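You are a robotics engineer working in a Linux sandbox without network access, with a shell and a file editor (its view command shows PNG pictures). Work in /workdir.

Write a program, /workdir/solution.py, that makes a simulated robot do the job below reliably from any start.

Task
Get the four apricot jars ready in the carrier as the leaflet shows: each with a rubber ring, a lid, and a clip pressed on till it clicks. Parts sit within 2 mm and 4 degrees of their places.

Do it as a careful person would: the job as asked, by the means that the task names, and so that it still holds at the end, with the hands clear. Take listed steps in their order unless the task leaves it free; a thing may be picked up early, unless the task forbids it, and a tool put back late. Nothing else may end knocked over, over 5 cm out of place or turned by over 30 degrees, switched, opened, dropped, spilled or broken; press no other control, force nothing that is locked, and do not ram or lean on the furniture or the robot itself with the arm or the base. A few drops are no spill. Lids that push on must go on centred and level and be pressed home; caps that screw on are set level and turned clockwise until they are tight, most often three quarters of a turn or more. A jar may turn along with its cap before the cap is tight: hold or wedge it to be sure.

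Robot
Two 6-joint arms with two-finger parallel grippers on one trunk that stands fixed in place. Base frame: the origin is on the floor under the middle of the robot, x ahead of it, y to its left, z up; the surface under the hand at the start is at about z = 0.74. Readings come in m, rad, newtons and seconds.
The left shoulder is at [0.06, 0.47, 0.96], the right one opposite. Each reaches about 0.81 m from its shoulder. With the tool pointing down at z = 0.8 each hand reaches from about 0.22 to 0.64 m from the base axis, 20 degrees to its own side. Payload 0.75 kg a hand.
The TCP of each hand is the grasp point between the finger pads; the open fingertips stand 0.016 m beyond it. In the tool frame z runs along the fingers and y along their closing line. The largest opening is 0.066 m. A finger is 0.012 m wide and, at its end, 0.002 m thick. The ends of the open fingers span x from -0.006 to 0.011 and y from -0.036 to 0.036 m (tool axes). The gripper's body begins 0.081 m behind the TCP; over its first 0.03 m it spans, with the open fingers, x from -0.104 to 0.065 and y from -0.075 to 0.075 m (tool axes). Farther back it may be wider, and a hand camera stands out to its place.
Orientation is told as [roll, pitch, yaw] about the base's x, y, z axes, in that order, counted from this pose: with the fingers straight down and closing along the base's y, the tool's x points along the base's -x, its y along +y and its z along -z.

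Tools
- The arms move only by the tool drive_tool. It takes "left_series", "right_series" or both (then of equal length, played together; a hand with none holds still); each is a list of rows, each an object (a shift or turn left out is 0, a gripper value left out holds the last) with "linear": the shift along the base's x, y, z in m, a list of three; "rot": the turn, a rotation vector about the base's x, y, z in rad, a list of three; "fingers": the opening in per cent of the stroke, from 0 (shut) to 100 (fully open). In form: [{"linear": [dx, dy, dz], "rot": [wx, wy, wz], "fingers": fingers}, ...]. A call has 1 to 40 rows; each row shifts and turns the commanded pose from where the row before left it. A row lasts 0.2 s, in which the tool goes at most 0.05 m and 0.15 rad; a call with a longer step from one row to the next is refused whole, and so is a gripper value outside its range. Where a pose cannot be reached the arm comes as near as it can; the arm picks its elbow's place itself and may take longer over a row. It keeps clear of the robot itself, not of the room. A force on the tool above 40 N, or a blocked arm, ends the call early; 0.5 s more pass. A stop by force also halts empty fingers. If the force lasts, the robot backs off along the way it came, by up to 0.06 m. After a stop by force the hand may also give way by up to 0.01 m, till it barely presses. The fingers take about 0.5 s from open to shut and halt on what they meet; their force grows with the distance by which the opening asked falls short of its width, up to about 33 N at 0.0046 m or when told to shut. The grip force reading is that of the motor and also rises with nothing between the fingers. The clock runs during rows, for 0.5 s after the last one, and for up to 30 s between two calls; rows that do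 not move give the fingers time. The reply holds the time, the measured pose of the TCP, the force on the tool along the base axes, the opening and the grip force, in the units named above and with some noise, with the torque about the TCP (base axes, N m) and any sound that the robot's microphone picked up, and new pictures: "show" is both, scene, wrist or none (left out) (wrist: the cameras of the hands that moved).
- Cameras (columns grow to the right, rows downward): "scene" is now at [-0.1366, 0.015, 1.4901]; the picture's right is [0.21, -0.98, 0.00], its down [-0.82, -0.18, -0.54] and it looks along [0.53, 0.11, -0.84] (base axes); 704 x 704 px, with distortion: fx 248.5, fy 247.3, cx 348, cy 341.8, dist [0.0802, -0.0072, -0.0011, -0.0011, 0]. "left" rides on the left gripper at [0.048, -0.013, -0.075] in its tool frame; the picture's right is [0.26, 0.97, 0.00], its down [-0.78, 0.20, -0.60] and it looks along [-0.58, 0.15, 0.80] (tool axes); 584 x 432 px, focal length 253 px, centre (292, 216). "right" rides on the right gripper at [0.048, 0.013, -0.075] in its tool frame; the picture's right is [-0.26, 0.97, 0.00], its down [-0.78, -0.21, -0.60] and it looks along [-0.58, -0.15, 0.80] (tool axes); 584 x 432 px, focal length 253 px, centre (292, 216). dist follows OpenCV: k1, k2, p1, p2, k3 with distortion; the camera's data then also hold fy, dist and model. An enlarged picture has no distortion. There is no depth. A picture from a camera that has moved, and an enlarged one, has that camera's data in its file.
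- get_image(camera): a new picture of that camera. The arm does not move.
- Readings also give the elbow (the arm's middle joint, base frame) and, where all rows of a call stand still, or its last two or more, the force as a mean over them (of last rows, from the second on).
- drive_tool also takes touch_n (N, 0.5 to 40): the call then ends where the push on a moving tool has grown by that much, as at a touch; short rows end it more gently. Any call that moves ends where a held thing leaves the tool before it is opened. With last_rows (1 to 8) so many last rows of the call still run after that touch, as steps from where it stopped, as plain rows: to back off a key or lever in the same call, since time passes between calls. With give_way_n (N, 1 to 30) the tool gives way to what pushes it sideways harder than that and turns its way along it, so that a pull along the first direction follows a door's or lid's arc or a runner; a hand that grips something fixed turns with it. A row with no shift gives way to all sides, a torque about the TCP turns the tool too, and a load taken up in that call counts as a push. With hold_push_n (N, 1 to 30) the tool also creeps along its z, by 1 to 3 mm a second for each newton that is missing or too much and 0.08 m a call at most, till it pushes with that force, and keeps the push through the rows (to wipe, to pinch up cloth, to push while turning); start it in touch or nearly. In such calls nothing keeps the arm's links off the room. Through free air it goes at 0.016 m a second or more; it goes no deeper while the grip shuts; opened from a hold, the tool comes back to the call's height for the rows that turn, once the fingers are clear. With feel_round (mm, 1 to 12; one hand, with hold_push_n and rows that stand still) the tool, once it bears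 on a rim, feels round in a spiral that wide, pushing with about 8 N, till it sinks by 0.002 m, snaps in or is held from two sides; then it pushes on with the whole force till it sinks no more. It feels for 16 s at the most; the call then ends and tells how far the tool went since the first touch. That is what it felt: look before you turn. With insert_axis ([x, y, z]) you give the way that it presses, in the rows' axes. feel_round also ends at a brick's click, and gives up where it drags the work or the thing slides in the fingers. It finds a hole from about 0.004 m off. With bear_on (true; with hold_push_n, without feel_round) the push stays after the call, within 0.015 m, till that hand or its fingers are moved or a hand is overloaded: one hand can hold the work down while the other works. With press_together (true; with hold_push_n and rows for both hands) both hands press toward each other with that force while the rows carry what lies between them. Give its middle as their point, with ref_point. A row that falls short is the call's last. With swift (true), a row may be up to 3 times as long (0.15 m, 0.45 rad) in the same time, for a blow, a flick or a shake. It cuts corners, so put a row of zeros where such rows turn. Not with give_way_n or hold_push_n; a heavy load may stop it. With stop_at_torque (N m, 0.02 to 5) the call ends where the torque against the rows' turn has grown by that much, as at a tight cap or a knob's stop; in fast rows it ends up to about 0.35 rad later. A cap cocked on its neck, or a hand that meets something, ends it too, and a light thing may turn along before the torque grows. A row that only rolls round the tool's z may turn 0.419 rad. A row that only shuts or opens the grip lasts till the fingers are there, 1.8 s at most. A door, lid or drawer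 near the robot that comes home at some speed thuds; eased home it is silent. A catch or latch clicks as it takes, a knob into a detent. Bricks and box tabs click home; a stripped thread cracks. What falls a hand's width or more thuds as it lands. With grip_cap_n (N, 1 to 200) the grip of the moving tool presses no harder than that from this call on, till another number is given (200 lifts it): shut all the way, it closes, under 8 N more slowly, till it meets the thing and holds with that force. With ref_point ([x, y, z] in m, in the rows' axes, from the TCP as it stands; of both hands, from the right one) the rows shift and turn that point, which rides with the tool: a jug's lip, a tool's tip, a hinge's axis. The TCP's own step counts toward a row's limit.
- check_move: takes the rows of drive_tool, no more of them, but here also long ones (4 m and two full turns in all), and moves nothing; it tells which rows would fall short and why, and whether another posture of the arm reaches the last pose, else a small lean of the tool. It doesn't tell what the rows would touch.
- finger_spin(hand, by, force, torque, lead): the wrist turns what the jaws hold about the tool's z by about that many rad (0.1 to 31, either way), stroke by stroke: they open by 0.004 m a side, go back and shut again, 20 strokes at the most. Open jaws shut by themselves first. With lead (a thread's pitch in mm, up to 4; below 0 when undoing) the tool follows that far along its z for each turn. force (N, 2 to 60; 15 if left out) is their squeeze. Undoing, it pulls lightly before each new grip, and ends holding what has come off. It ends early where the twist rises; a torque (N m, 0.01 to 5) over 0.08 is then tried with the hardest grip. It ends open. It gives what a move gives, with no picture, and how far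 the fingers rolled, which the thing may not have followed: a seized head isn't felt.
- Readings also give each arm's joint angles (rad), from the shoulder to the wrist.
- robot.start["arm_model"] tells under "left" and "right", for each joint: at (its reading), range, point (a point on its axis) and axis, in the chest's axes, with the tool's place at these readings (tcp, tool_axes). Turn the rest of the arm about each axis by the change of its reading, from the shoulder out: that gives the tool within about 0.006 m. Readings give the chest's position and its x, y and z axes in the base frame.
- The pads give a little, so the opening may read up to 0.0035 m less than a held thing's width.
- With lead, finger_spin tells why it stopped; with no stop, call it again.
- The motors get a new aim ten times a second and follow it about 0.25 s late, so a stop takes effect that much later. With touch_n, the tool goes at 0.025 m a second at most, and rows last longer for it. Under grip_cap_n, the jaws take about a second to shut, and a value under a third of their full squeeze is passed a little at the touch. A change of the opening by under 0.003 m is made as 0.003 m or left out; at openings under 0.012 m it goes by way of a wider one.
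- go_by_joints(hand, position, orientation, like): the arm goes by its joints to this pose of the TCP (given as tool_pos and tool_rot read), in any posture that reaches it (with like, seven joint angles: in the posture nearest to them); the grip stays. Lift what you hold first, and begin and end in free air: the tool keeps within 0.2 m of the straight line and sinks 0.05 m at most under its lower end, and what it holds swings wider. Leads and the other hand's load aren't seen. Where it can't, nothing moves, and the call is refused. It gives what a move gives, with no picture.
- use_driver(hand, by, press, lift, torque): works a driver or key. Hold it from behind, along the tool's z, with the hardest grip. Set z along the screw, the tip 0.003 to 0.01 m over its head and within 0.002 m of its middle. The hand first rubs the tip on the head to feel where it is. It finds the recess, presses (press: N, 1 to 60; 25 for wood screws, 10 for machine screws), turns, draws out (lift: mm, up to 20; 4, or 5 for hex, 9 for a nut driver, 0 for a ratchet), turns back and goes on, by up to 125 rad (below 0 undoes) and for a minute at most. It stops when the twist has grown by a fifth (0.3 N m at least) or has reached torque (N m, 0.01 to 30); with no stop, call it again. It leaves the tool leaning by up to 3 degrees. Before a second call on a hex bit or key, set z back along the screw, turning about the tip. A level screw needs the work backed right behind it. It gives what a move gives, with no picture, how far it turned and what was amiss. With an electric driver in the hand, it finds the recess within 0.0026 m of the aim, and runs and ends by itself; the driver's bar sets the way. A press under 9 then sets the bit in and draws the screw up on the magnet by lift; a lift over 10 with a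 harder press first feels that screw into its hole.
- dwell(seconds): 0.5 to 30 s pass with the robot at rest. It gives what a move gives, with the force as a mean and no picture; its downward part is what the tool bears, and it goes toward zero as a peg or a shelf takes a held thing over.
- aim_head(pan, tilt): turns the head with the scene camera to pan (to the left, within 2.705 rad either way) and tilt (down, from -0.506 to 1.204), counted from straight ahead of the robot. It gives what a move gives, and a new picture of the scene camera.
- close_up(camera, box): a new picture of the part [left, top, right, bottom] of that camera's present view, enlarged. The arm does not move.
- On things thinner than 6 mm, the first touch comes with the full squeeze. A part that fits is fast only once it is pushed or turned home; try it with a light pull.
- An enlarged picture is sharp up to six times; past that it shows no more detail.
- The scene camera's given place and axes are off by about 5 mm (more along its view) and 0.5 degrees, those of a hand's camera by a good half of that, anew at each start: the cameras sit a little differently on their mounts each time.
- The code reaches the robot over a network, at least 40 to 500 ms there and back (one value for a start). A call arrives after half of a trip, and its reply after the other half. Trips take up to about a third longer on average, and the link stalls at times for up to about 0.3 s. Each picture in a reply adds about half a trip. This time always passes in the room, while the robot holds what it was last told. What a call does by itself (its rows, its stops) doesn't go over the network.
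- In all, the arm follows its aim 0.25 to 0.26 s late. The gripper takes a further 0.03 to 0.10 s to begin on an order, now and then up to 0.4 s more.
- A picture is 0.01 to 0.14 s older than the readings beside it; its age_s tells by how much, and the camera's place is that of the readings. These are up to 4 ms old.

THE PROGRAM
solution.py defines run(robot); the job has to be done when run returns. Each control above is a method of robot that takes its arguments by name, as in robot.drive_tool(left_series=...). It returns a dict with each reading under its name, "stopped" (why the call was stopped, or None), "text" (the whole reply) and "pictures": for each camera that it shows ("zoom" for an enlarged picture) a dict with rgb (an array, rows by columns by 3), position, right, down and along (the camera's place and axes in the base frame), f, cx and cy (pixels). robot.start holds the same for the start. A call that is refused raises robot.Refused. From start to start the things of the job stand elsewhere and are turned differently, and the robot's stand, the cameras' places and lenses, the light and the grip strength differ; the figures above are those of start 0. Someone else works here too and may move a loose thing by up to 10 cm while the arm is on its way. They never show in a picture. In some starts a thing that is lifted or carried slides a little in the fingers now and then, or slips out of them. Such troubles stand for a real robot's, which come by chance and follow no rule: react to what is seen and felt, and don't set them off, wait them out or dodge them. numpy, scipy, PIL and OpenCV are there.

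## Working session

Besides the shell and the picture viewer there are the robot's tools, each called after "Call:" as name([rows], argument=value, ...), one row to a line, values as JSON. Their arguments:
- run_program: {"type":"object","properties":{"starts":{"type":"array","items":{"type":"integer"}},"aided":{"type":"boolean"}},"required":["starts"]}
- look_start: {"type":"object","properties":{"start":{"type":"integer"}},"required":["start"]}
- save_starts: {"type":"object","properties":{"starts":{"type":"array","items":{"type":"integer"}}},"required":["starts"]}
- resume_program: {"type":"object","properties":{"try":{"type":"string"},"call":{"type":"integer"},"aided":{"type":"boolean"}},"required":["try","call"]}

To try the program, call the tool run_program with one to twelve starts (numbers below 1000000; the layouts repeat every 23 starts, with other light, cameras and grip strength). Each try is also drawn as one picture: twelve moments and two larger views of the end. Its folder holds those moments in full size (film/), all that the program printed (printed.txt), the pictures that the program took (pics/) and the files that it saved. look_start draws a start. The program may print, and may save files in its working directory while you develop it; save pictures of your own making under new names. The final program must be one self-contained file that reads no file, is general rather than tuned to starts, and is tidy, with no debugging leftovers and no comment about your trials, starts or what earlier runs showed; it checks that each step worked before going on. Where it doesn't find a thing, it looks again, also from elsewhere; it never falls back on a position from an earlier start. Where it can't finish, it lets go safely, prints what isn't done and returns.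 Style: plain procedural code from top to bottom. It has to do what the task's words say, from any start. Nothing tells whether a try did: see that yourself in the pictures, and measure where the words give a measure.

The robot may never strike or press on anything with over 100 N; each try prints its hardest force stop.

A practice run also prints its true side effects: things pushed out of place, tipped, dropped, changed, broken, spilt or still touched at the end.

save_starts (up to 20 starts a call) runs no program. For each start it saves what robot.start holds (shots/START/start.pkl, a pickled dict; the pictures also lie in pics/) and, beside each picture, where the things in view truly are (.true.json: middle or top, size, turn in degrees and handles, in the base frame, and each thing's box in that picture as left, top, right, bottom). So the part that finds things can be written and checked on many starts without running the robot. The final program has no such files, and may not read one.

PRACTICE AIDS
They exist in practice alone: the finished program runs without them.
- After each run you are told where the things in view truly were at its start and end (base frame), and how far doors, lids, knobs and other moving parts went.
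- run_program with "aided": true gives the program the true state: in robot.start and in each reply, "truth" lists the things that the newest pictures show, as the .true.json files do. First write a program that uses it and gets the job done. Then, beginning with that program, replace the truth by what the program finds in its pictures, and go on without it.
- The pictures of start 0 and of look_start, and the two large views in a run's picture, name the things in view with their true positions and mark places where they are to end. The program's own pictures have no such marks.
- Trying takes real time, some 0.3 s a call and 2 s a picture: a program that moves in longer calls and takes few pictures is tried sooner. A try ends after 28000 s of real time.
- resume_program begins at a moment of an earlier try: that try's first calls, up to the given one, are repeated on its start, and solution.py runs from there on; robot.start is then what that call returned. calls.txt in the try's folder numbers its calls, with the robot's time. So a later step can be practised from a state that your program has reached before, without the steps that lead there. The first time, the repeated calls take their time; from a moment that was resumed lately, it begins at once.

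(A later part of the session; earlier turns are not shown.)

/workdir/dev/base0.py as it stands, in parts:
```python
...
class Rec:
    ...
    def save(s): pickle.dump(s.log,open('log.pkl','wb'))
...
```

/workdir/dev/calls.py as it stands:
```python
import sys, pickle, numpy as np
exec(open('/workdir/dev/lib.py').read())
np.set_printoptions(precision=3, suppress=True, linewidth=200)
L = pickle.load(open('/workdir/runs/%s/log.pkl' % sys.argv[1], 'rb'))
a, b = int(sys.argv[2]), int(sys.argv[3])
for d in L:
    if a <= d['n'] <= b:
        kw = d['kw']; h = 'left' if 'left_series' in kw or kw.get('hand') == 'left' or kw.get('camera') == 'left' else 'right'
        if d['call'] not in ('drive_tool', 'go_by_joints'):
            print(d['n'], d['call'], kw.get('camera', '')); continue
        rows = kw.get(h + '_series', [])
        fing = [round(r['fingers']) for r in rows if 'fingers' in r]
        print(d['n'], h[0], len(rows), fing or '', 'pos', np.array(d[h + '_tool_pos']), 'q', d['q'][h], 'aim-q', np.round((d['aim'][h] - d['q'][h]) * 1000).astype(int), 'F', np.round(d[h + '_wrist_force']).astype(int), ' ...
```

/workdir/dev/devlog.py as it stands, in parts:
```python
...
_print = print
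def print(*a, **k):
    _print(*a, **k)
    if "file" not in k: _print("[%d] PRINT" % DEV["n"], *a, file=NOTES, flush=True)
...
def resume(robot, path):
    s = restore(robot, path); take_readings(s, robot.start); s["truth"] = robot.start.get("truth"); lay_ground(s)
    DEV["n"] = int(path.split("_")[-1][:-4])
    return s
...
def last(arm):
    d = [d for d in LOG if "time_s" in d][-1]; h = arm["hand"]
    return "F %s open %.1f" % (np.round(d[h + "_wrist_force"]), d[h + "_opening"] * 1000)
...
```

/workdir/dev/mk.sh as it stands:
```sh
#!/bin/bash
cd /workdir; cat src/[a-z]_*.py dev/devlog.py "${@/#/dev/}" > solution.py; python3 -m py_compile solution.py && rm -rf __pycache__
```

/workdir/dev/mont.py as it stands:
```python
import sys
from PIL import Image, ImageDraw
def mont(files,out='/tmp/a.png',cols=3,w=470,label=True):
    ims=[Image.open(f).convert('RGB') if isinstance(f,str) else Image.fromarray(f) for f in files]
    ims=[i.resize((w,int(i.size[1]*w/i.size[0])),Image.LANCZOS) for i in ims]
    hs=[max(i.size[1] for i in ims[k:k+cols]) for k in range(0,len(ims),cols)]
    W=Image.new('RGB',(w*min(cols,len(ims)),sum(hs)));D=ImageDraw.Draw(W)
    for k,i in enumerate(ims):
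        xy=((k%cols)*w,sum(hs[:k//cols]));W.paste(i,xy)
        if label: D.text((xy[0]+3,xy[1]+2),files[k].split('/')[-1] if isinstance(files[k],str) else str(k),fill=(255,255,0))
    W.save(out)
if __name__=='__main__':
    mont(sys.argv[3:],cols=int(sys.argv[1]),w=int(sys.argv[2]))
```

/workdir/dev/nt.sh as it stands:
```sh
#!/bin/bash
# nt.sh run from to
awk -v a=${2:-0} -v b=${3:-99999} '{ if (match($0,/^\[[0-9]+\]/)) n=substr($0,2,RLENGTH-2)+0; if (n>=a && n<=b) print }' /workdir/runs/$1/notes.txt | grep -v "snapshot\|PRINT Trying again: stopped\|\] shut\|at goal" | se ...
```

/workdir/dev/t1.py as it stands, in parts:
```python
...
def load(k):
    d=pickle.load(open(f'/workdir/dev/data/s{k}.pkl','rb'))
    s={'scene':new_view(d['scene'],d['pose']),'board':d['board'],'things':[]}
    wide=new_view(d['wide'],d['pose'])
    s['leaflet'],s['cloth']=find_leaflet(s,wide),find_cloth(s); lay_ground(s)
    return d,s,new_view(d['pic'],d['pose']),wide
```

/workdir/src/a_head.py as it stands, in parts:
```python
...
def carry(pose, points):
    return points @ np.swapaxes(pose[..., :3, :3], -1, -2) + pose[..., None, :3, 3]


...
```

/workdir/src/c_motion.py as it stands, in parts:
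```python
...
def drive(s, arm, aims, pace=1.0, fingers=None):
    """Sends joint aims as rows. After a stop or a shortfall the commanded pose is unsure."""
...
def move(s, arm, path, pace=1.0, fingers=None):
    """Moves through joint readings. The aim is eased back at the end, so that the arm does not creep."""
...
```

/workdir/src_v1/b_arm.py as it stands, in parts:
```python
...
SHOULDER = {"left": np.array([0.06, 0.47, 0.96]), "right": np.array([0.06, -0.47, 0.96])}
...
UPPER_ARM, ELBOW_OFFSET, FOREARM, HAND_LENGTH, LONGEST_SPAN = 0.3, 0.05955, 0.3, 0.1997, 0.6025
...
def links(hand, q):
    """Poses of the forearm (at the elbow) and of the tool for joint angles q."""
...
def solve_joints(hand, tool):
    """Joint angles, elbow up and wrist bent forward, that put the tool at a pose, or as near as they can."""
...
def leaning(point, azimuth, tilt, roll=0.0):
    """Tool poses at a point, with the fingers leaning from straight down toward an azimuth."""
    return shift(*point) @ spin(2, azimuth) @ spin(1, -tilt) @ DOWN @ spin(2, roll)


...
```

```bash
cd /workdir; python3 dev/calls.py 031_start2 262 273 | cut -c1-170; python3 dev/calls.py 031_start9 205 215 | cut -c1-170;  python3 dev/calls.py 031_start9 238 244 | cut -c1-170; W=140 dev/nt.sh 031_start9 1195 1500 | grep "PLAN\|PRINT\|STOP\|NOT\|TEXT\|BAD\|board moved\|SEAT"
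```

```text
262 l 15 [100] pos [0.764 0.355 0.825] q [-0.119  1.033  0.879 -0.36   0.451  0.185] aim-q [ -1 -26   0   2 -12   0] F [-4  1  0] op 66.1  
263 l 3  pos [0.765 0.353 0.825] q [-0.122  1.033  0.881 -0.36   0.442  0.187] aim-q [  1 -26  -2   2  -4  -2] F [ 4  0 -1] op 66.1  
264 close_up left
265 l 3  pos [0.766 0.354 0.825] q [-0.121  1.042  0.863 -0.351  0.457  0.183] aim-q [  1 -27  -1 -10  -7  10] F [-7  0  0] op 66.1  
266 l 7  pos [0.763 0.34  0.773] q [-0.141  1.141  0.843 -0.408  0.382  0.237] aim-q [ -1 -29  -3  11  -9 -15] F [ 7  0 -2] op 66.1  
267 l 5  pos [0.763 0.34  0.774] q [-0.141  1.139  0.845 -0.407  0.379  0.232] aim-q [ -1 -27  -6  14  -7 -13] F [ 8 -1 -1] op 66.1  
268 l 6  pos [0.764 0.341 0.775] q [-0.141  1.139  0.842 -0.401  0.38   0.23 ] aim-q [ -2 -27  -4  11  -7 -15] F [-6  0  0] op 66.1  
269 l 2 [0] pos [0.764 0.339 0.776] q [-0.145  1.14   0.839 -0.386  0.381  0.208] aim-q [  2 -27  -1  -4  -9   7] F [ 0 -1 -1] op 57.1  
270 l 5  pos [0.762 0.343 0.776] q [-0.141  1.129  0.85  -0.37   0.394  0.192] aim-q [  2 -57  -8  -2  -2   2] F [11 -2 -7] op 57.1  
271 l 26  pos [0.745 0.347 0.776] q [-0.137  1.066  0.955 -0.365  0.405  0.183] aim-q [-544 -439  800 -654  528 2010] F [-10   1   0] op 57.1 STOP 
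272 l 2 [0] pos [0.745 0.347 0.776] q [-0.137  1.068  0.952 -0.365  0.405  0.183] aim-q [ 0 -1  2  0  0  0] F [-10   1   1] op 57.1  
273 l 7  pos [0.743 0.356 0.776] q [-0.125  1.063  0.948 -0.337  0.436  0.161] aim-q [  0 -80   8 -11  -3   7] F [ 19  -1 -15] op 57.1  
205 l 4  pos [0.683 0.477 0.869] q [ 0.02   0.9    0.798 -0.03   1.174  0.047] aim-q [ -3 -22 -15  -4  -2  -4] F [-8 -1 -3] op 65.9  
206 close_up left
207 l 3  pos [0.683 0.476 0.871] q [ 0.019  0.896  0.801 -0.031  1.173  0.049] aim-q [ -3 -19 -16  -4  -1  -5] F [-7 -1 -1] op 65.9  
208 l 7  pos [0.683 0.477 0.82 ] q [ 0.019  0.951  0.866 -0.031  1.056  0.051] aim-q [ -3 -22 -10  -6  -6  -6] F [-7  0 -1] op 65.9  
209 l 5  pos [0.683 0.475 0.819] q [ 0.019  0.953  0.867 -0.038  1.052  0.052] aim-q [ -3 -24  -9   0  -4  -7] F [-9  0 -1] op 65.9  
210 l 5  pos [0.682 0.475 0.818] q [ 0.019  0.953  0.87  -0.038  1.05   0.052] aim-q [ -3 -25 -11   2  -2  -8] F [ 4 -1  0] op 65.9  
211 l 6  pos [0.683 0.476 0.818] q [ 0.019  0.955  0.864 -0.033  1.057  0.052] aim-q [ -3 -29  -4  -2  -9  -8] F [-7 -1 -1] op 65.9  
212 l 2 [0] pos [0.683 0.476 0.819] q [ 0.019  0.955  0.864 -0.035  1.058  0.052] aim-q [ -3 -28  -4   0  -9  -8] F [-6  0  0] op 56.9  
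213 l 5  pos [0.683 0.476 0.832] q [ 0.019  0.938  0.85  -0.035  1.089  0.052] aim-q [ -3 -34 -17  -1  -1  -8] F [-4  1 -4] op 56.9  
214 l 21  pos [0.647 0.42  0.821] q [-0.087  0.909  0.926  0.005  1.176 -0.339] aim-q [ -585  -101   -10   178   367 -1910] F [ 1  0 -1] op 56.9 STOP 
215 l 2 [0] pos [0.647 0.422 0.821] q [-0.082  0.909  0.926  0.005  1.174 -0.339] aim-q [-5  0  0  0  1  0] F [-2  0 -2] op 56.9  
238 l 6  pos [0.752 0.477 0.776] q [ 0.016  1.079  0.887 -0.04   0.515  0.045] aim-q [ -2 -29  -5   9  -8  -9] F [-2 -1 -1] op 65.9  
239 l 5  pos [0.754 0.479 0.778] q [ 0.016  1.08   0.883 -0.028  0.508  0.037] aim-q [ -2 -31  -2  -2  -4  -2] F [ 9  0 -1] op 65.9  
240 l 5  pos [0.754 0.477 0.779] q [ 0.015  1.077  0.885 -0.03   0.511  0.031] aim-q [ -1 -28  -3  -3  -6   6] F [ 4  0 -2] op 65.9  
241 l 2 [0] pos [0.754 0.477 0.779] q [ 0.015  1.077  0.885 -0.033  0.511  0.033] aim-q [ -1 -28  -3   0  -6   4] F [4 1 0] op 56.9  
242 l 5  pos [0.75  0.477 0.78 ] q [ 0.015  1.067  0.894 -0.038  0.532  0.037] aim-q [ -1 -56 -14   6  -3  -6] F [ 8  0 -5] op 56.9  
243 l 26  pos [0.719 0.425 0.786] q [-0.048  0.979  1.012 -0.113  0.604  0.26 ] aim-q [-662 -379  707 -823  276 1780] F [-5  0 -1] op 56.9 STOP 
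244 l 2 [0] pos [0.719 0.431 0.784] q [-0.04   0.981  1.011 -0.113  0.604  0.264] aim-q [-9 -2  1  0  0 -4] F [-5  0 -1] op 56.9  
[1195] PLAN clip 1 @48,45,105 t0 left 12 1 tilt 15 cost 1.2 seat
[1229] SEAT clip 1 (0.5 -0.3 0.7) angle 0.6 jar (1.6 1.4) TRUE ? jar (-0.0 1.0 0.0) tilt 0 yaw -73
[1245] NOT LANDED (1.9 -1.0 4.8) F [ 6. -4. 14.] open 0.0
[1249] SEAT clip 1 (0.5 0.0 1.9) angle 0.9 jar (3.3 0.7) TRUE ? jar (1.0 0.0 0.0) tilt 0 yaw -73
[1269] TEXT heard: snap
[1273] SEAT clip 1 (0.8 -0.6 -0.2) angle 1.5 jar (4.1 -0.5) TRUE ? jar (1.0 -1.0 0.0) tilt 0 yaw -72
[1300] SEAT clip 1 (0.5 -0.7 -0.1) angle 2.4 jar (1.9 0.2) TRUE ? jar (-1.0 -1.0 0.0) tilt 0 yaw -72
[1326] NOT LANDED (1.5 -0.7 1.7) F [-5.  3. -5.] open 57.1
[1335] PLAN clip 2 @-129,198,3 t96 left 25 1 tilt 45 cost 4.6 seat
[1360] TEXT heard: snap
[1365] SEAT clip 2 (1.2 0.2 -0.2) angle 4.9 jar (-0.7 1.7) TRUE (-0.0 0.0 0.1) tilt 0 yaw 95 jar (-0.0 0.0 0.0) tilt 0 yaw 121
[1383] BAD SEAT clip 2 (2.0 1.1) 5.7810423736030305 TRUE (2.0 0.0 0.1) tilt 0 yaw 96
[1383] SEAT clip 2 (1.7 -1.0 -1.1) angle 5.8 jar (1.9 1.5) TRUE (2.0 0.0 0.1) tilt 0 yaw 96 jar (2.0 0.0 0.0) tilt 0 yaw 122
[1401] BAD SEAT clip 2 (1.1 0.2) 6.04605578192775 TRUE (-0.0 -1.0 0.1) tilt 0 yaw 97
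[1401] SEAT clip 2 (1.1 -0.3 -0.2) angle 6.0 jar (0.2 1.1) TRUE (-0.0 -1.0 0.1) tilt 0 yaw 97 jar (-0.0 -1.0 0.0) tilt 0 yaw 122
[1407] PLAN clip 3 @-132,375,-4 t90 left 5 0 tilt 0 cost 4.1 @-217,-123,-3 t90
[1435] PLAN clip 3 @-218,-122,-4 t90 left 8 0 tilt 45 cost 1.1 seat
[1457] TEXT heard: snap
[1462] SEAT clip 3 (0.8 -0.4 -0.3) angle 0.5 jar (0.0 2.8) TRUE (-1.0 1.0 0.1) tilt 0 yaw 90 jar (-1.0 1.0 0.0) tilt 0 yaw -5
[1483] SEAT clip 3 (1.4 -0.7 0.3) angle 1.2 jar (2.6 1.8) TRUE (1.0 -1.0 0.1) tilt 0 yaw 90 jar (1.0 -1.0 0.0) tilt 0 yaw -5
```

```bash
cd /workdir; cat > /tmp/f1.py <<'E'
import glob, pickle
exec(open('/workdir/dev/lib.py').read())
rows=[]
for run in sorted(glob.glob('/workdir/runs/031_*')):
    L=pickle.load(open(run+'/log.pkl','rb')); prev=None
    for d in L:
        if d['call']=='drive_tool' and prev is not None and not d['stopped']:
            h='left' if 'left_series' in d['kw'] else 'right'
            if len(d['kw'][h+'_series'])>=3 and len(d['kw'][h+'_series'])<40 and not d['lost'][h] and not prev['lost'][h]:
                q=d['q'][h]; tools=links(h,q+np.vstack([np.zeros(6),1e-5*np.eye(6)]))[1]
                hts=carry(tools,np.array([[-0.04,0,-0.11]]))[...,0,2]; own=(hts[0]-hts[1:])/1e-5
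                rows.append([d['load'][h]=='jar', own[1], q[1], (d['aim'][h]-prev['aim'][h])[1], (q-prev['q'][h])[1], (d['aim'][h]-q)[1], q[2], int(run.split('start')[1]), d['n'], d['load'][h] is None, len(d['kw'][h+'_series'])])
        if 'time_s' in d: prev=d
R=np.array(rows,float); np.save('/tmp/R.npy',R)
for name,sel in (('free',R[:,9]==1),('jar',R[:,0]==1)):
    for dn,ds in (('up',R[:,3]<-0.012),('down',R[:,3]>0.012)):
        print(name,dn)
        for lo in np.arange(0.35,0.75,0.04):
            m=sel&ds&(R[:,1]>=lo)&(R[:,1]<lo+0.04)
            if m.sum(): print('  own %.2f n %3d  aim-q'%(lo,m.sum()), np.round(np.percentile(R[m,5]*1000,[0,10,50,90,100])), 'q1 %.2f'%R[m,2].mean())
E
python3 /tmp/f1.py
```

```text
free up
  own 0.35 n  61  aim-q [-25. -22. -13.  -4.   1.] q1 0.16
  own 0.39 n  24  aim-q [-26. -22. -17. -10.  -9.] q1 0.28
  own 0.43 n  53  aim-q [-33. -26. -16.  -6.  -3.] q1 0.42
  own 0.47 n  48  aim-q [-35. -24. -18.  -9.   0.] q1 0.56
  own 0.51 n  74  aim-q [-41. -33. -23. -11.   2.] q1 0.67
  own 0.55 n  74  aim-q [-42. -37. -22. -12.  -6.] q1 0.76
  own 0.59 n  82  aim-q [-52. -37. -22. -12.  -6.] q1 0.81
  own 0.63 n  51  aim-q [-44. -33. -21.  -9.   6.] q1 0.93
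  own 0.67 n   7  aim-q [-42. -41. -24. -14. -13.] q1 1.06
free down
  own 0.35 n  29  aim-q [-19. -18. -13.  -0.   1.] q1 0.31
  own 0.39 n  39  aim-q [-23. -20. -15.  -7.  -3.] q1 0.37
  own 0.43 n  57  aim-q [-29. -24. -15. -10.  -3.] q1 0.49
  own 0.47 n  98  aim-q [-31. -24. -16.  -8.  -3.] q1 0.62
  own 0.51 n 166  aim-q [-38. -27. -19. -12.  -3.] q1 0.77
  own 0.55 n 197  aim-q [-41. -34. -21. -12.   7.] q1 0.83
  own 0.59 n 138  aim-q [-56. -38. -25. -15.  -6.] q1 0.89
  own 0.63 n  75  aim-q [-50. -35. -25. -17.  -9.] q1 1.02
  own 0.67 n   9  aim-q [-32. -30. -25. -24. -22.] q1 1.14
jar up
  own 0.43 n   5  aim-q [-29. -28. -21. -17. -16.] q1 0.65
  own 0.47 n   9  aim-q [-35. -33. -30. -24. -24.] q1 0.80
  own 0.51 n  11  aim-q [-39. -33. -30. -20. -17.] q1 0.85
  own 0.55 n  13  aim-q [-50. -46. -31. -25. -23.] q1 0.87
  own 0.59 n   8  aim-q [-60. -55. -39. -23. -14.] q1 0.98
  own 0.63 n  10  aim-q [-73. -64. -56. -48. -34.] q1 1.08
  own 0.67 n   6  aim-q [-84. -77. -66. -58. -57.] q1 1.12
jar down
  own 0.43 n   7  aim-q [-21. -21. -20. -16. -15.] q1 0.68
  own 0.47 n   3  aim-q [-25. -25. -24. -24. -24.] q1 0.79
  own 0.51 n   4  aim-q [-23. -22. -21. -15. -13.] q1 0.82
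  own 0.55 n  11  aim-q [-29. -29. -27. -20. -20.] q1 0.89
  own 0.59 n   9  aim-q [-33. -32. -25. -21. -15.] q1 0.98
  own 0.63 n  27  aim-q [-34. -33. -27. -19.  -3.] q1 0.96
  own 0.67 n  10  aim-q [-36. -32. -27. -24. -22.] q1 1.10
```

```bash
cd /workdir; cat > /tmp/f2.py <<'E'
import numpy as np
R=np.load('/tmp/R.npy')
m=(R[:,0]==1)&(R[:,3]<-0.008)&(R[:,1]>0.54)
for r in sorted(R[m].tolist(),key=lambda r:r[1]): print('own %.3f q1 %.2f q2 %.2f daim %5.0f dq %5.0f aim-q %4.0f  run %d call %d rows %d'%(r[1],r[2],r[6],r[3]*1000,r[4]*1000,r[5]*1000,r[7],r[8],r[10]))
E
python3 /tmp/f2.py; python3 dev/calls.py 031_start1 187 197 | cut -c1-170
```

```text
own 0.542 q1 1.00 q2 0.92 daim   -33 dq   -20 aim-q  -33  run 0 call 85 rows 5
own 0.542 q1 0.86 q2 1.14 daim   -30 dq   -17 aim-q  -31  run 16 call 111 rows 5
own 0.544 q1 1.07 q2 0.86 daim   -35 dq   -22 aim-q  -39  run 2 call 224 rows 5
own 0.546 q1 0.86 q2 1.13 daim   -31 dq   -28 aim-q  -25  run 1 call 132 rows 5
own 0.550 q1 0.86 q2 1.08 daim   -30 dq   -21 aim-q  -33  run 0 call 158 rows 5
own 0.551 q1 0.90 q2 0.94 daim   -15 dq    -2 aim-q  -34  run 9 call 575 rows 3
own 0.555 q1 0.89 q2 0.96 daim   -28 dq   -15 aim-q  -29  run 9 call 179 rows 5
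own 0.558 q1 0.75 q2 1.20 daim   -14 dq    -4 aim-q  -50  run 9 call 1543 rows 3
own 0.561 q1 0.65 q2 1.50 daim   -13 dq    -3 aim-q  -25  run 9 call 634 rows 3
own 0.561 q1 1.08 q2 0.78 daim   -30 dq   -25 aim-q  -32  run 0 call 200 rows 5
own 0.562 q1 0.86 q2 0.98 daim   -28 dq   -23 aim-q  -31  run 2 call 179 rows 5
own 0.562 q1 1.00 q2 0.91 daim   -35 dq   -21 aim-q  -31  run 20 call 277 rows 5
own 0.565 q1 0.75 q2 1.20 daim   -16 dq    -6 aim-q  -46  run 9 call 1517 rows 3
own 0.567 q1 0.95 q2 1.02 daim  -110 dq  -123 aim-q  -26  run 2 call 225 rows 27
own 0.575 q1 0.86 q2 1.11 daim   -33 dq   -24 aim-q  -23  run 1 call 167 rows 5
own 0.576 q1 0.96 q2 0.90 daim   -16 dq    -4 aim-q  -44  run 9 call 777 rows 4
own 0.576 q1 0.95 q2 1.01 daim   -36 dq   -22 aim-q  -32  run 20 call 141 rows 5
own 0.587 q1 0.74 q2 1.22 daim   -29 dq   -23 aim-q  -25  run 20 call 83 rows 5
own 0.592 q1 1.03 q2 0.90 daim   -51 dq   -50 aim-q  -14  run 8 call 253 rows 5
own 0.594 q1 1.06 q2 0.76 daim   -12 dq    -1 aim-q  -56  run 9 call 1106 rows 4
own 0.607 q1 0.82 q2 1.15 daim   -31 dq   -25 aim-q  -27  run 8 call 122 rows 5
own 0.608 q1 0.99 q2 0.83 daim   -19 dq   -19 aim-q  -34  run 0 call 86 rows 18
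own 0.609 q1 0.94 q2 0.97 daim   -32 dq   -24 aim-q  -30  run 16 call 138 rows 5
own 0.610 q1 0.88 q2 0.98 daim   -15 dq    -5 aim-q  -49  run 9 call 1313 rows 3
own 0.611 q1 1.17 q2 0.77 daim   -56 dq   -17 aim-q  -60  run 9 call 416 rows 5
own 0.612 q1 0.84 q2 1.05 daim   -26 dq   -17 aim-q  -45  run 9 call 1285 rows 3
own 0.629 q1 1.14 q2 0.74 daim   -41 dq   -10 aim-q  -52  run 21 call 88 rows 5
own 0.632 q1 0.94 q2 0.85 daim   -23 dq   -17 aim-q  -34  run 9 call 213 rows 5
own 0.647 q1 1.04 q2 1.01 daim   -39 dq   -10 aim-q  -56  run 9 call 273 rows 5
own 0.652 q1 1.06 q2 0.91 daim   -53 dq    -7 aim-q  -73  run 9 call 323 rows 5
own 0.655 q1 1.07 q2 0.89 daim   -38 dq   -10 aim-q  -56  run 9 call 242 rows 5
own 0.661 q1 1.17 q2 0.88 daim   -57 dq   -25 aim-q  -63  run 2 call 334 rows 5
own 0.661 q1 1.10 q2 0.76 daim   -35 dq    -6 aim-q  -53  run 9 call 295 rows 5
own 0.662 q1 1.14 q2 0.87 daim   -47 dq   -14 aim-q  -56  run 2 call 363 rows 5
own 0.664 q1 1.13 q2 0.85 daim   -40 dq   -10 aim-q  -57  run 2 call 270 rows 5
own 0.666 q1 1.13 q2 0.78 daim   -38 dq    -7 aim-q  -57  run 9 call 353 rows 5
own 0.666 q1 1.04 q2 0.64 daim   -35 dq    -7 aim-q  -50  run 2 call 95 rows 6
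own 0.670 q1 1.15 q2 0.78 daim   -41 dq    -9 aim-q  -57  run 9 call 385 rows 5
own 0.670 q1 1.19 q2 0.77 daim   -43 dq    -6 aim-q  -58  run 1 call 193 rows 5
own 0.673 q1 1.03 q2 0.76 daim   -12 dq    -1 aim-q  -84  run 20 call 296 rows 4
own 0.673 q1 1.06 q2 0.76 daim   -27 dq     2 aim-q  -71  run 20 call 281 rows 4
own 0.674 q1 1.19 q2 0.73 daim   -58 dq   -17 aim-q  -70  run 2 call 303 rows 5
own 0.678 q1 1.08 q2 0.68 daim   -40 dq    -1 aim-q  -62  run 20 call 215 rows 6
187 l 3  pos [0.759 0.252 0.82 ] q [-0.344  1.1    0.812  0.44   0.361 -0.6  ] aim-q [  1 -14 -26   2   4  -5] F [-6  4  1] op 65.5  
188 l 7  pos [0.76  0.252 0.773] q [-0.344  1.202  0.766  0.517  0.316 -0.684] aim-q [  0 -26 -16   2   1  -5] F [ 1  0 -3] op 65.5  
189 l 5  pos [0.76  0.253 0.777] q [-0.344  1.194  0.773  0.536  0.316 -0.707] aim-q [  0 -20 -22 -15   0  15] F [-3  2  0] op 65.5  
190 l 5  pos [0.761 0.251 0.779] q [-0.344  1.195  0.764  0.506  0.316 -0.677] aim-q [  0 -20 -14  12   0 -12] F [ 0  0 -2] op 65.5  
191 l 5  pos [0.76  0.252 0.776] q [-0.345  1.197  0.771  0.531  0.312 -0.705] aim-q [  1 -22 -19 -10   4  13] F [ 3 -1 -2] op 65.5  
192 l 2 [0] pos [0.76  0.252 0.776] q [-0.346  1.197  0.771  0.539  0.314 -0.71 ] aim-q [  2 -22 -19 -18   2  18] F [-2  2  1] op 56.5  
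193 l 5  pos [0.758 0.253 0.777] q [-0.346  1.19   0.77   0.51   0.339 -0.681] aim-q [  1 -58  -7  -2 -10   5] F [ 13  -7 -10] op 56.5  
194 l 28  pos [0.332 0.073 0.803] q [-0.634  0.7    1.737 -1.201  1.019  2.251] aim-q [  2 -17 -10 -12  -1   3] F [-1  1 -3] op 56.5  
195 l 3  pos [0.333 0.073 0.801] q [-0.634  0.703  1.737 -1.203  1.011  2.25 ] aim-q [  2 -19  -9  -8   4   4] F [-2  2 -3] op 56.5  
196 close_up left
197 l 3  pos [0.333 0.075 0.796] q [-0.642  0.703  1.737 -1.173  0.986  2.231] aim-q [ -2 -29  -7  -6   2  -7] F [ 5 -3 -6] op 56.5  
```

```bash
cd /workdir; cat > dev/w1.py <<'E'
def experiment(robot):
    s = resume(robot, "/workdir/runs/031_start21/state_71.pkl"); DEV["n"] = 87
    L = pickle.load(open("/workdir/runs/031_start21/log.pkl", "rb"))
    arm = s["right"]; arm["aim"] = L[86]["aim"]["right"].copy(); arm["push"] = -2.8
    def show(tag):
        q = arm["q"]; t = links("right", q)[1]
        _print(tag, "q", np.round(q[[1, 2, 4]], 3), "aim-q", np.round(1000 * (arm["aim"] - q)[[1, 2, 4]]), "r %.3f z %.3f" % (np.hypot(*(t[:2, 3] - SHOULDER["right"][:2])), t[2, 3]), last(arm))
    show("start")
    try:
        for k in range(7):
            drive(s, arm, [arm["aim"] - [0, 0.015, 0, 0, 0, 0]] * 2, 0.4); show("ramp")
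    except Mishap as m: _print(m)
    drive(s, arm, [arm["aim"] - [0, 0, 0.1, 0, 0, 0]] * 2, 0.4); show("elbow")
    try:
        move(s, arm, [solve_joints("right", leaning([0.4, -0.05, 0.98], 0.9, 0.7, np.pi))], 0.5); show("in")
        move(s, arm, [solve_joints("right", leaning([0.6, -0.35, 0.95], 0.2, 0.7, np.pi))], 1); show("in")
        for r in (0.66, 0.70, 0.74):
            arm["trim"] *= 0
            q = solve_joints("right", leaning(SHOULDER["right"] * [1, 1, 0] + [r * np.cos(0.1), r * np.sin(0.1), 0.92], 0.1, 0.9, np.pi))
            move(s, arm, [q - [0, 0.05, 0, 0, 0, 0], q], 0.6); show("out")
            for k in range(6):
                drive(s, arm, [arm["aim"] - [0, 0.02, 0, 0, 0, 0]] * 2, 0.4); show("  ramp")
    except Mishap as m: _print(m)
E
bash dev/mk.sh w1.py
```

```text
(no output)
```

Call:
resume_program(try="031_start21", call=87)

```text
start 21: the program ran to its end; ended at 226 s after 0 calls; force stops 0; side effects: apricot jar is still touched; picture: runs/032_start21/film.png
truly, at the start (base frame, m): jar carrier middle [0.54, -0.075, 0.764], turned -90.0 degrees; apricot jar middle [0.504, 0.378, 0.769], turned 5.0 degrees; rubber ring middle [0.645, -0.24, 0.761], turned -90.0 degrees; tin lid middle [0.676, -0.402, 0.754], turned -30.0 degrees; apricot jar middle [0.653, 0.203, 0.798], turned 168.0 degrees; rubber ring middle [0.645, -0.315, 0.761], turned -90.0 degrees; tin lid middle [0.559, -0.431, 0.754], turned 93.0 degrees; apricot jar middle [0.509, 0.13, 0.798], turned -107.0 degrees; rubber ring middle [0.573, -0.24, 0.761], turned -90.0 degrees; tin lid middle [0.495, -0.352, 0.754], turned -113.0 degrees; apricot jar middle [0.525, 0.215, 0.798], turned -90.0 degrees; rubber ring middle [0.573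, -0.315, 0.761], turned -90.0 degrees; tin lid middle [0.409, -0.343, 0.751], turned 33.0 degrees; spring clip middle [0.586, 0.184, 0.755], turned -105.0 degrees; spring clip middle [0.408, 0.202, 0.746], turned -86.0 degrees; spring clip middle [0.455, 0.235, 0.767], turned -90.0 degrees
truly, at the end (base frame, m): jar carrier middle [0.54, -0.075, 0.764], turned -90.0 degrees; apricot jar middle [0.504, 0.378, 0.769], turned 5.0 degrees; rubber ring middle [0.645, -0.24, 0.761], turned -90.0 degrees; tin lid middle [0.676, -0.402, 0.754], turned -30.0 degrees; apricot jar middle [0.653, 0.203, 0.798], turned 168.0 degrees; rubber ring middle [0.645, -0.315, 0.761], turned -90.0 degrees; tin lid middle [0.559, -0.431, 0.754], turned 93.0 degrees; apricot jar middle [0.509, 0.13, 0.798], turned -107.0 degrees; rubber ring middle [0.573, -0.24, 0.761], turned -90.0 degrees; apricot jar middle [0.525, 0.215, 0.798], turned -90.0 degrees; rubber ring middle [0.573, -0.315, 0.761], turned -90.0 degrees; spring clip middle [0.586, 0.184, 0.755], turned -105.0 degrees; spring clip middle [0.408, 0.202, 0.746], turned -86.0 degrees; spring clip middle [0.455, 0.235, 0.767], turned -90.0 degrees; spring clip middle [0.411, -0.249, 0.752], turned -167.0 degrees; bottling board middle [0.555, -0.075, 0.756], turned -90.0 degrees
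Traceback (most recent call last):
  File "solution.py", line 1838, in run
    try: experiment(robot)
         ~~~~~~~~~~^^^^^^^
  File "solution.py", line 1886, in experiment
    show("start")
    ~~~~^^^^^^^^^
  File "solution.py", line 1885, in show
    _print(tag, "q", np.round(q[[1, 2, 4]], 3), "aim-q", np.round(1000 * (arm["aim"] - q)[[1, 2, 4]]), "r %.3f z %.3f" % (np.hypot(*(t[:2, 3] - SHOULDER["right"][:2])), t[2, 3]), last(arm))
                                                                                                                                                                                   ~~~~^^^^^
  File "solution.py", line 1876, in last
    d = [d for d in LOG if "time_s" in d][-1]; h = arm["hand"]
        ~~~~~~~~~~~~~~~~~~~~~~~~~~~~~~~~~^^^^
IndexError: list index out of range

calls 87 pictures 0 real 148 s cpu 1 s rss 93 MB
```

```bash
cd /workdir; sed -i 's/^    show("start")$/    set_fingers(s, arm, 0); show("start")/' dev/w1.py; bash dev/mk.sh w1.py
```

```text
(no output)
```

Call:
resume_program(try="031_start21", call=87)

```text
start 21: the program ran to its end; ended at 240 s after 9 calls; force stops 2, the hardest at 40 N; side effects: apricot jar is still touched; picture: runs/033_start21/film.png
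truly, at the start (base frame, m): jar carrier middle [0.54, -0.075, 0.764], turned -90.0 degrees; apricot jar middle [0.504, 0.378, 0.769], turned 5.0 degrees; rubber ring middle [0.645, -0.24, 0.761], turned -90.0 degrees; tin lid middle [0.676, -0.402, 0.754], turned -30.0 degrees; apricot jar middle [0.653, 0.203, 0.798], turned 168.0 degrees; rubber ring middle [0.645, -0.315, 0.761], turned -90.0 degrees; tin lid middle [0.559, -0.431, 0.754], turned 93.0 degrees; apricot jar middle [0.509, 0.13, 0.798], turned -107.0 degrees; rubber ring middle [0.573, -0.24, 0.761], turned -90.0 degrees; tin lid middle [0.495, -0.352, 0.754], turned -113.0 degrees; apricot jar middle [0.525, 0.215, 0.798], turned -90.0 degrees; rubber ring middle [0.573, -0.315, 0.761], turned -90.0 degrees; tin lid middle [0.409, -0.343, 0.751], turned 33.0 degrees; spring clip middle [0.586, 0.184, 0.755], turned -105.0 degrees; spring clip middle [0.408, 0.202, 0.746], turned -86.0 degrees; spring clip middle [0.455, 0.235, 0.767], turned -90.0 degrees
truly, at the end (base frame, m): jar carrier middle [0.54, -0.075, 0.764], turned -90.0 degrees; apricot jar middle [0.504, 0.378, 0.769], turned 5.0 degrees; rubber ring middle [0.645, -0.24, 0.761], turned -90.0 degrees; tin lid middle [0.676, -0.402, 0.754], turned -30.0 degrees; apricot jar middle [0.653, 0.203, 0.798], turned 168.0 degrees; rubber ring middle [0.645, -0.315, 0.761], turned -90.0 degrees; tin lid middle [0.559, -0.431, 0.754], turned 93.0 degrees; apricot jar middle [0.512, 0.128, 0.804], turned -136.0 degrees; rubber ring middle [0.573, -0.24, 0.761], turned -90.0 degrees; apricot jar middle [0.525, 0.215, 0.798], turned -90.0 degrees; rubber ring middle [0.573, -0.315, 0.761], turned -90.0 degrees; spring clip middle [0.586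, 0.184, 0.755], turned -105.0 degrees; spring clip middle [0.408, 0.202, 0.746], turned -86.0 degrees; spring clip middle [0.455, 0.235, 0.767], turned -90.0 degrees; spring clip middle [0.411, -0.249, 0.752], turned -167.0 degrees; bottling board middle [0.555, -0.075, 0.756], turned -90.0 degrees
start q [1.154 0.728 0.372] aim-q [-21. -14.   0.] r 0.742 z 0.816 F [ 3.  2. -2.] open 57.0
ramp q [1.153 0.727 0.374] aim-q [-36. -14.  -2.] r 0.741 z 0.816 F [ 1.  1. -2.] open 56.6
ramp q [1.152 0.726 0.38 ] aim-q [-50. -13.  -8.] r 0.741 z 0.816 F [ 3.  6. -4.] open 57.0
ramp q [1.151 0.723 0.387] aim-q [-64. -10. -15.] r 0.741 z 0.817 F [ 4.  8. -7.] open 57.0
ramp q [1.151 0.723 0.38 ] aim-q [-78.  -9.  -7.] r 0.742 z 0.819 F [ 11.  20. -13.] open 57.0
ramp q [1.149 0.728 0.379] aim-q [-92. -14.  -7.] r 0.742 z 0.818 F [ 14.  24. -16.] open 57.0
stopped in row 2 (right hand): the force on the tool passed its limit at 40 N (the readings are from after the stop); the commanded pose is now the measured one
elbow q [1.156 0.623 0.382] aim-q [ -8.  11. -10.] r 0.760 z 0.859 F [ -7. -11.  -1.] open 57.0
stopped in row 10 (right hand): the force on the tool passed its limit at 40 N (the readings are from after the stop); the commanded pose is now the measured one
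calls 96 pictures 0 real 16 s cpu 0 s rss 93 MB
```

```bash
cd /workdir; cat > /tmp/f3.py <<'E'
import glob, pickle
exec(open('/workdir/dev/lib.py').read())
def G(h,q,jar):
    fore,tool=links(h,q); S=SHOULDER[h]; u=np.array([np.cos(q[0]),np.sin(q[0]),0])
    r=lambda p:(p-S)@u
    e=r(fore[:3,3]); w=r(tool[:3,3]-HAND_LENGTH*tool[:3,2]); hand=r(carry(tool,np.array([-0.01,0,-0.10]))[0]); t=r(tool[:3,3])
    return 9.81*(0.79*0.68*e+0.32*(0.65*e+0.35*w)+0.415*(0.17*e+0.83*w)+0.115*w+0.7*hand)+2.8*t*jar, e,w,t
out=[]
for run in sorted(glob.glob('/workdir/runs/0[23]*')):
    try: L=pickle.load(open(run+'/log.pkl','rb'))
    except Exception: continue
    prev=None
    for d in L:
        if 'load' not in d or 'lost' not in d: break
        if d['call']=='drive_tool' and prev is not None and not d['stopped']:
            h='left' if 'left_series' in d['kw'] else 'right'
            if 3<=len(d['kw'][h+'_series'])<9 and (d['aim'][h]-prev['aim'][h])[1]<-0.02:
                jar=d['load'][h]=='jar'
                g=G(h,prev['q'][h],jar)
                if g[0]>9.6 and (jar or g[0]>10): out.append((*g,jar,(d['aim'][h]-prev['aim'][h])[1]*1000,(d['q'][h]-prev['q'][h])[1]*1000,(d['aim'][h]-d['q'][h])[1]*1000,run.split('/')[-1],h[0],d['n']))
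        if 'time_s' in d: prev=d
for o in sorted(out): print('G %.2f e %.3f w %.3f t %.3f jar %d daim %4.0f dq %4.0f aim-q %4.0f %s %s %d'%o)
E
python3 /tmp/f3.py
```

```text
G 9.64 e 0.262 w 0.517 t 0.465 jar 1 daim  -35 dq  -22 aim-q  -24 031_start20 l 199
G 9.79 e 0.240 w 0.489 t 0.548 jar 1 daim  -37 dq  -24 aim-q  -31 031_start20 r 109
G 10.01 e 0.296 w 0.596 t 0.639 jar 0 daim  -84 dq  -82 aim-q  -33 031_start21 r 188
G 10.01 e 0.297 w 0.597 t 0.639 jar 0 daim  -79 dq -104 aim-q   -6 031_start21 r 208
G 10.02 e 0.297 w 0.597 t 0.639 jar 0 daim  -75 dq  -75 aim-q  -31 031_start21 r 168
G 10.02 e 0.297 w 0.597 t 0.639 jar 0 daim  -79 dq  -86 aim-q  -31 031_start21 r 198
G 10.02 e 0.297 w 0.597 t 0.640 jar 0 daim  -77 dq  -84 aim-q  -18 031_start21 r 218
G 10.02 e 0.297 w 0.596 t 0.641 jar 0 daim  -83 dq  -74 aim-q  -32 031_start21 r 158
G 10.02 e 0.297 w 0.596 t 0.641 jar 0 daim  -84 dq  -78 aim-q  -35 031_start21 r 248
G 10.02 e 0.297 w 0.597 t 0.639 jar 0 daim  -85 dq  -82 aim-q  -42 031_start21 r 178
G 10.02 e 0.297 w 0.597 t 0.638 jar 0 daim  -90 dq -108 aim-q  -15 031_start21 r 228
G 10.03 e 0.297 w 0.597 t 0.639 jar 0 daim  -80 dq  -85 aim-q  -27 031_start21 r 238
G 10.05 e 0.295 w 0.591 t 0.689 jar 0 daim -381 dq -388 aim-q  -14 031_start8 l 724
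G 10.05 e 0.296 w 0.596 t 0.649 jar 0 daim  -81 dq -112 aim-q    6 031_start21 r 124
G 10.06 e 0.297 w 0.597 t 0.646 jar 0 daim  -80 dq -108 aim-q   -5 031_start21 r 148
G 10.07 e 0.294 w 0.584 t 0.692 jar 0 daim  -36 dq  -25 aim-q  -37 031_start9 l 304
G 10.09 e 0.299 w 0.592 t 0.690 jar 0 daim  -65 dq  -57 aim-q  -21 031_start8 l 723
G 10.09 e 0.299 w 0.592 t 0.690 jar 0 daim  -55 dq   -2 aim-q  -13 031_start8 l 721
G 10.12 e 0.296 w 0.577 t 0.726 jar 0 daim  -59 dq  -51 aim-q  -32 031_start2 l 279
G 10.14 e 0.298 w 0.579 t 0.717 jar 0 daim  -33 dq  -26 aim-q  -30 031_start9 r 659
G 10.14 e 0.300 w 0.572 t 0.737 jar 0 daim  -63 dq  -64 aim-q  -25 031_start2 l 343
G 10.15 e 0.281 w 0.546 t 0.478 jar 1 daim  -35 dq  -19 aim-q  -33 031_start16 l 83
G 10.17 e 0.299 w 0.577 t 0.734 jar 0 daim  -68 dq  -61 aim-q  -34 031_start2 l 372
G 10.17 e 0.283 w 0.546 t 0.471 jar 1 daim  -38 dq  -32 aim-q  -23 031_start1 l 220
G 10.18 e 0.289 w 0.554 t 0.464 jar 1 daim  -38 dq  -19 aim-q  -35 031_start9 l 443
G 10.23 e 0.291 w 0.585 t 0.748 jar 0 daim  -29 dq  -23 aim-q  -42 031_start8 r 596
G 10.23 e 0.298 w 0.584 t 0.732 jar 0 daim  -44 dq  -38 aim-q  -30 031_start9 l 394
G 10.26 e 0.294 w 0.588 t 0.745 jar 0 daim  -30 dq  -34 aim-q  -13 031_start0 r 388
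G 10.27 e 0.293 w 0.588 t 0.749 jar 0 daim  -20 dq  -27 aim-q  -14 031_start0 r 267
G 10.27 e 0.294 w 0.588 t 0.746 jar 0 daim  -29 dq  -29 aim-q  -40 028_start0 r 411
G 10.27 e 0.300 w 0.586 t 0.736 jar 0 daim  -62 dq  -60 aim-q  -29 031_start2 l 312
G 10.28 e 0.298 w 0.587 t 0.744 jar 0 daim  -97 dq -100 aim-q  -24 031_start1 l 99
G 10.32 e 0.299 w 0.593 t 0.759 jar 0 daim  -33 dq   -4 aim-q  -64 031_start21 r 97
G 10.36 e 0.300 w 0.591 t 0.750 jar 0 daim  -93 dq  -91 aim-q  -20 031_start16 l 95
G 10.38 e 0.287 w 0.566 t 0.471 jar 1 daim  -33 dq  -20 aim-q  -33 031_start0 l 85
G 10.39 e 0.287 w 0.566 t 0.472 jar 1 daim  -38 dq  -24 aim-q  -30 028_start0 l 83
G 10.41 e 0.274 w 0.555 t 0.516 jar 1 daim  -32 dq  -17 aim-q  -28 031_start8 l 192
G 10.41 e 0.269 w 0.539 t 0.543 jar 1 daim  -30 dq  -17 aim-q  -31 031_start16 l 111
G 10.41 e 0.250 w 0.524 t 0.580 jar 1 daim  -29 dq  -23 aim-q  -25 031_start20 l 83
G 10.45 e 0.270 w 0.540 t 0.546 jar 1 daim  -31 dq  -28 aim-q  -25 031_start1 l 132
G 10.50 e 0.277 w 0.561 t 0.519 jar 1 daim  -35 dq  -22 aim-q  -26 028_start0 l 120
G 10.69 e 0.270 w 0.556 t 0.562 jar 1 daim  -28 dq  -23 aim-q  -31 031_start2 l 179
G 10.74 e 0.268 w 0.544 t 0.595 jar 1 daim  -32 dq  -17 aim-q  -32 028_start0 l 156
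G 10.76 e 0.270 w 0.542 t 0.591 jar 1 daim  -33 dq  -24 aim-q  -23 031_start1 l 167
G 10.76 e 0.269 w 0.545 t 0.596 jar 1 daim  -30 dq  -21 aim-q  -33 031_start0 l 158
G 10.77 e 0.272 w 0.559 t 0.570 jar 1 daim  -28 dq  -15 aim-q  -29 031_start9 l 179
G 10.84 e 0.294 w 0.573 t 0.535 jar 1 daim  -35 dq  -22 aim-q  -39 031_start2 l 224
G 10.91 e 0.287 w 0.568 t 0.559 jar 1 daim  -35 dq  -21 aim-q  -31 031_start20 l 277
G 10.91 e 0.263 w 0.536 t 0.626 jar 1 daim  -31 dq  -25 aim-q  -27 031_start8 l 122
G 10.98 e 0.266 w 0.553 t 0.607 jar 1 daim  -26 dq  -17 aim-q  -45 031_start9 l 1285
G 10.98 e 0.270 w 0.565 t 0.584 jar 1 daim  -39 dq  -14 aim-q  -26 031_start2 l 118
G 11.01 e 0.273 w 0.563 t 0.589 jar 1 daim  -51 dq  -25 aim-q  -26 031_start9 l 216
G 11.03 e 0.294 w 0.579 t 0.554 jar 1 daim  -35 dq  -22 aim-q  -34 028_start0 l 185
G 11.05 e 0.295 w 0.580 t 0.555 jar 1 daim  -30 dq  -25 aim-q  -32 031_start0 l 200
G 11.20 e 0.282 w 0.556 t 0.632 jar 1 daim  -36 dq  -22 aim-q  -32 031_start20 l 141
G 11.21 e 0.293 w 0.573 t 0.587 jar 1 daim  -51 dq  -50 aim-q  -14 031_start8 l 253
G 11.26 e 0.280 w 0.560 t 0.629 jar 1 daim  -32 dq  -24 aim-q  -30 031_start16 l 138
G 11.31 e 0.277 w 0.553 t 0.662 jar 1 daim  -93 dq  -61 aim-q  -33 031_start21 r 91
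G 11.33 e 0.279 w 0.570 t 0.623 jar 1 daim  -23 dq  -17 aim-q  -34 031_start9 l 213
G 11.44 e 0.279 w 0.576 t 0.632 jar 1 daim  -42 dq  -17 aim-q  -25 031_start2 l 113
G 11.44 e 0.284 w 0.581 t 0.621 jar 1 daim  -50 dq  -22 aim-q  -28 031_start20 l 247
G 11.45 e 0.283 w 0.555 t 0.660 jar 1 daim  -76 dq  -42 aim-q  -38 031_start9 l 326
G 11.46 e 0.282 w 0.556 t 0.660 jar 1 daim  -65 dq  -37 aim-q  -30 031_start9 l 245
G 11.46 e 0.273 w 0.566 t 0.659 jar 1 daim  -27 dq  -27 aim-q  -29 028_start0 l 124
G 11.58 e 0.286 w 0.561 t 0.668 jar 1 daim  -78 dq  -42 aim-q  -38 031_start9 l 356
G 11.63 e 0.283 w 0.580 t 0.652 jar 1 daim  -49 dq  -29 aim-q  -22 031_start2 l 108
G 11.70 e 0.292 w 0.549 t 0.698 jar 1 daim  -84 dq   -4 aim-q  -84 031_start2 l 337
G 11.74 e 0.290 w 0.556 t 0.698 jar 1 daim  -39 dq  -10 aim-q  -56 031_start9 l 273
G 11.74 e 0.291 w 0.556 t 0.696 jar 1 daim  -86 dq   -3 aim-q  -85 031_start2 l 366
G 11.76 e 0.285 w 0.583 t 0.666 jar 1 daim  -38 dq   -3 aim-q  -36 031_start2 l 103
G 11.78 e 0.292 w 0.577 t 0.668 jar 1 daim  -72 dq   -2 aim-q  -72 031_start9 l 298
G 11.80 e 0.292 w 0.562 t 0.695 jar 1 daim  -83 dq   -4 aim-q  -80 031_start2 l 273
G 11.81 e 0.292 w 0.567 t 0.690 jar 1 daim  -53 dq   -7 aim-q  -73 031_start9 l 323
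G 11.82 e 0.286 w 0.582 t 0.675 jar 1 daim  -49 dq   -7 aim-q  -44 031_start2 l 98
G 11.87 e 0.292 w 0.570 t 0.694 jar 1 daim  -38 dq  -10 aim-q  -56 031_start9 l 242
G 11.88 e 0.288 w 0.587 t 0.676 jar 1 daim  -56 dq   -9 aim-q  -47 031_start20 l 244
G 11.89 e 0.293 w 0.567 t 0.701 jar 1 daim  -67 dq   -1 aim-q  -66 031_start9 l 388
G 11.93 e 0.295 w 0.581 t 0.682 jar 1 daim  -35 dq   -6 aim-q  -53 031_start9 l 295
G 11.94 e 0.289 w 0.585 t 0.686 jar 1 daim  -35 dq   -7 aim-q  -50 031_start2 l 95
G 11.95 e 0.288 w 0.588 t 0.686 jar 1 daim  -49 dq   -5 aim-q  -44 031_start20 l 241
G 12.00 e 0.289 w 0.588 t 0.692 jar 1 daim  -50 dq   -6 aim-q  -44 031_start20 l 238
G 12.01 e 0.289 w 0.588 t 0.695 jar 1 daim  -56 dq   -5 aim-q  -51 031_start20 l 235
G 12.06 e 0.297 w 0.580 t 0.704 jar 1 daim  -38 dq   -7 aim-q  -57 031_start9 l 353
G 12.07 e 0.297 w 0.573 t 0.716 jar 1 daim  -40 dq  -10 aim-q  -57 031_start2 l 270
G 12.07 e 0.290 w 0.589 t 0.701 jar 1 daim  -48 dq   -2 aim-q  -48 031_start20 l 232
G 12.09 e 0.301 w 0.580 t 0.720 jar 1 daim  -56 dq  -17 aim-q  -60 031_start9 l 416
G 12.10 e 0.299 w 0.571 t 0.722 jar 1 daim  -47 dq  -14 aim-q  -56 031_start2 l 363
G 12.12 e 0.291 w 0.587 t 0.711 jar 1 daim  -64 dq   -5 aim-q  -59 031_start20 l 224
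G 12.12 e 0.290 w 0.589 t 0.710 jar 1 daim  -51 dq   -7 aim-q  -44 031_start20 l 227
G 12.13 e 0.299 w 0.579 t 0.715 jar 1 daim  -85 dq   -2 aim-q  -86 031_start2 l 306
G 12.13 e 0.301 w 0.569 t 0.729 jar 1 daim  -57 dq  -25 aim-q  -63 031_start2 l 334
G 12.13 e 0.291 w 0.585 t 0.717 jar 1 daim  -75 dq   -7 aim-q  -69 031_start20 l 221
G 12.18 e 0.291 w 0.585 t 0.724 jar 1 daim  -58 dq   -5 aim-q  -61 031_start20 l 218
G 12.18 e 0.299 w 0.580 t 0.722 jar 1 daim  -41 dq   -9 aim-q  -57 031_start9 l 385
G 12.20 e 0.290 w 0.585 t 0.729 jar 1 daim  -27 dq    2 aim-q  -71 031_start20 l 281
G 12.23 e 0.293 w 0.586 t 0.730 jar 1 daim  -40 dq   -1 aim-q  -62 031_start20 l 215
G 12.24 e 0.301 w 0.578 t 0.732 jar 1 daim  -43 dq   -6 aim-q  -58 031_start1 l 193
G 12.24 e 0.298 w 0.584 t 0.741 jar 1 daim  -41 dq  -10 aim-q  -52 031_start21 r 88
G 12.28 e 0.301 w 0.584 t 0.728 jar 1 daim  -58 dq  -17 aim-q  -70 031_start2 l 303
```

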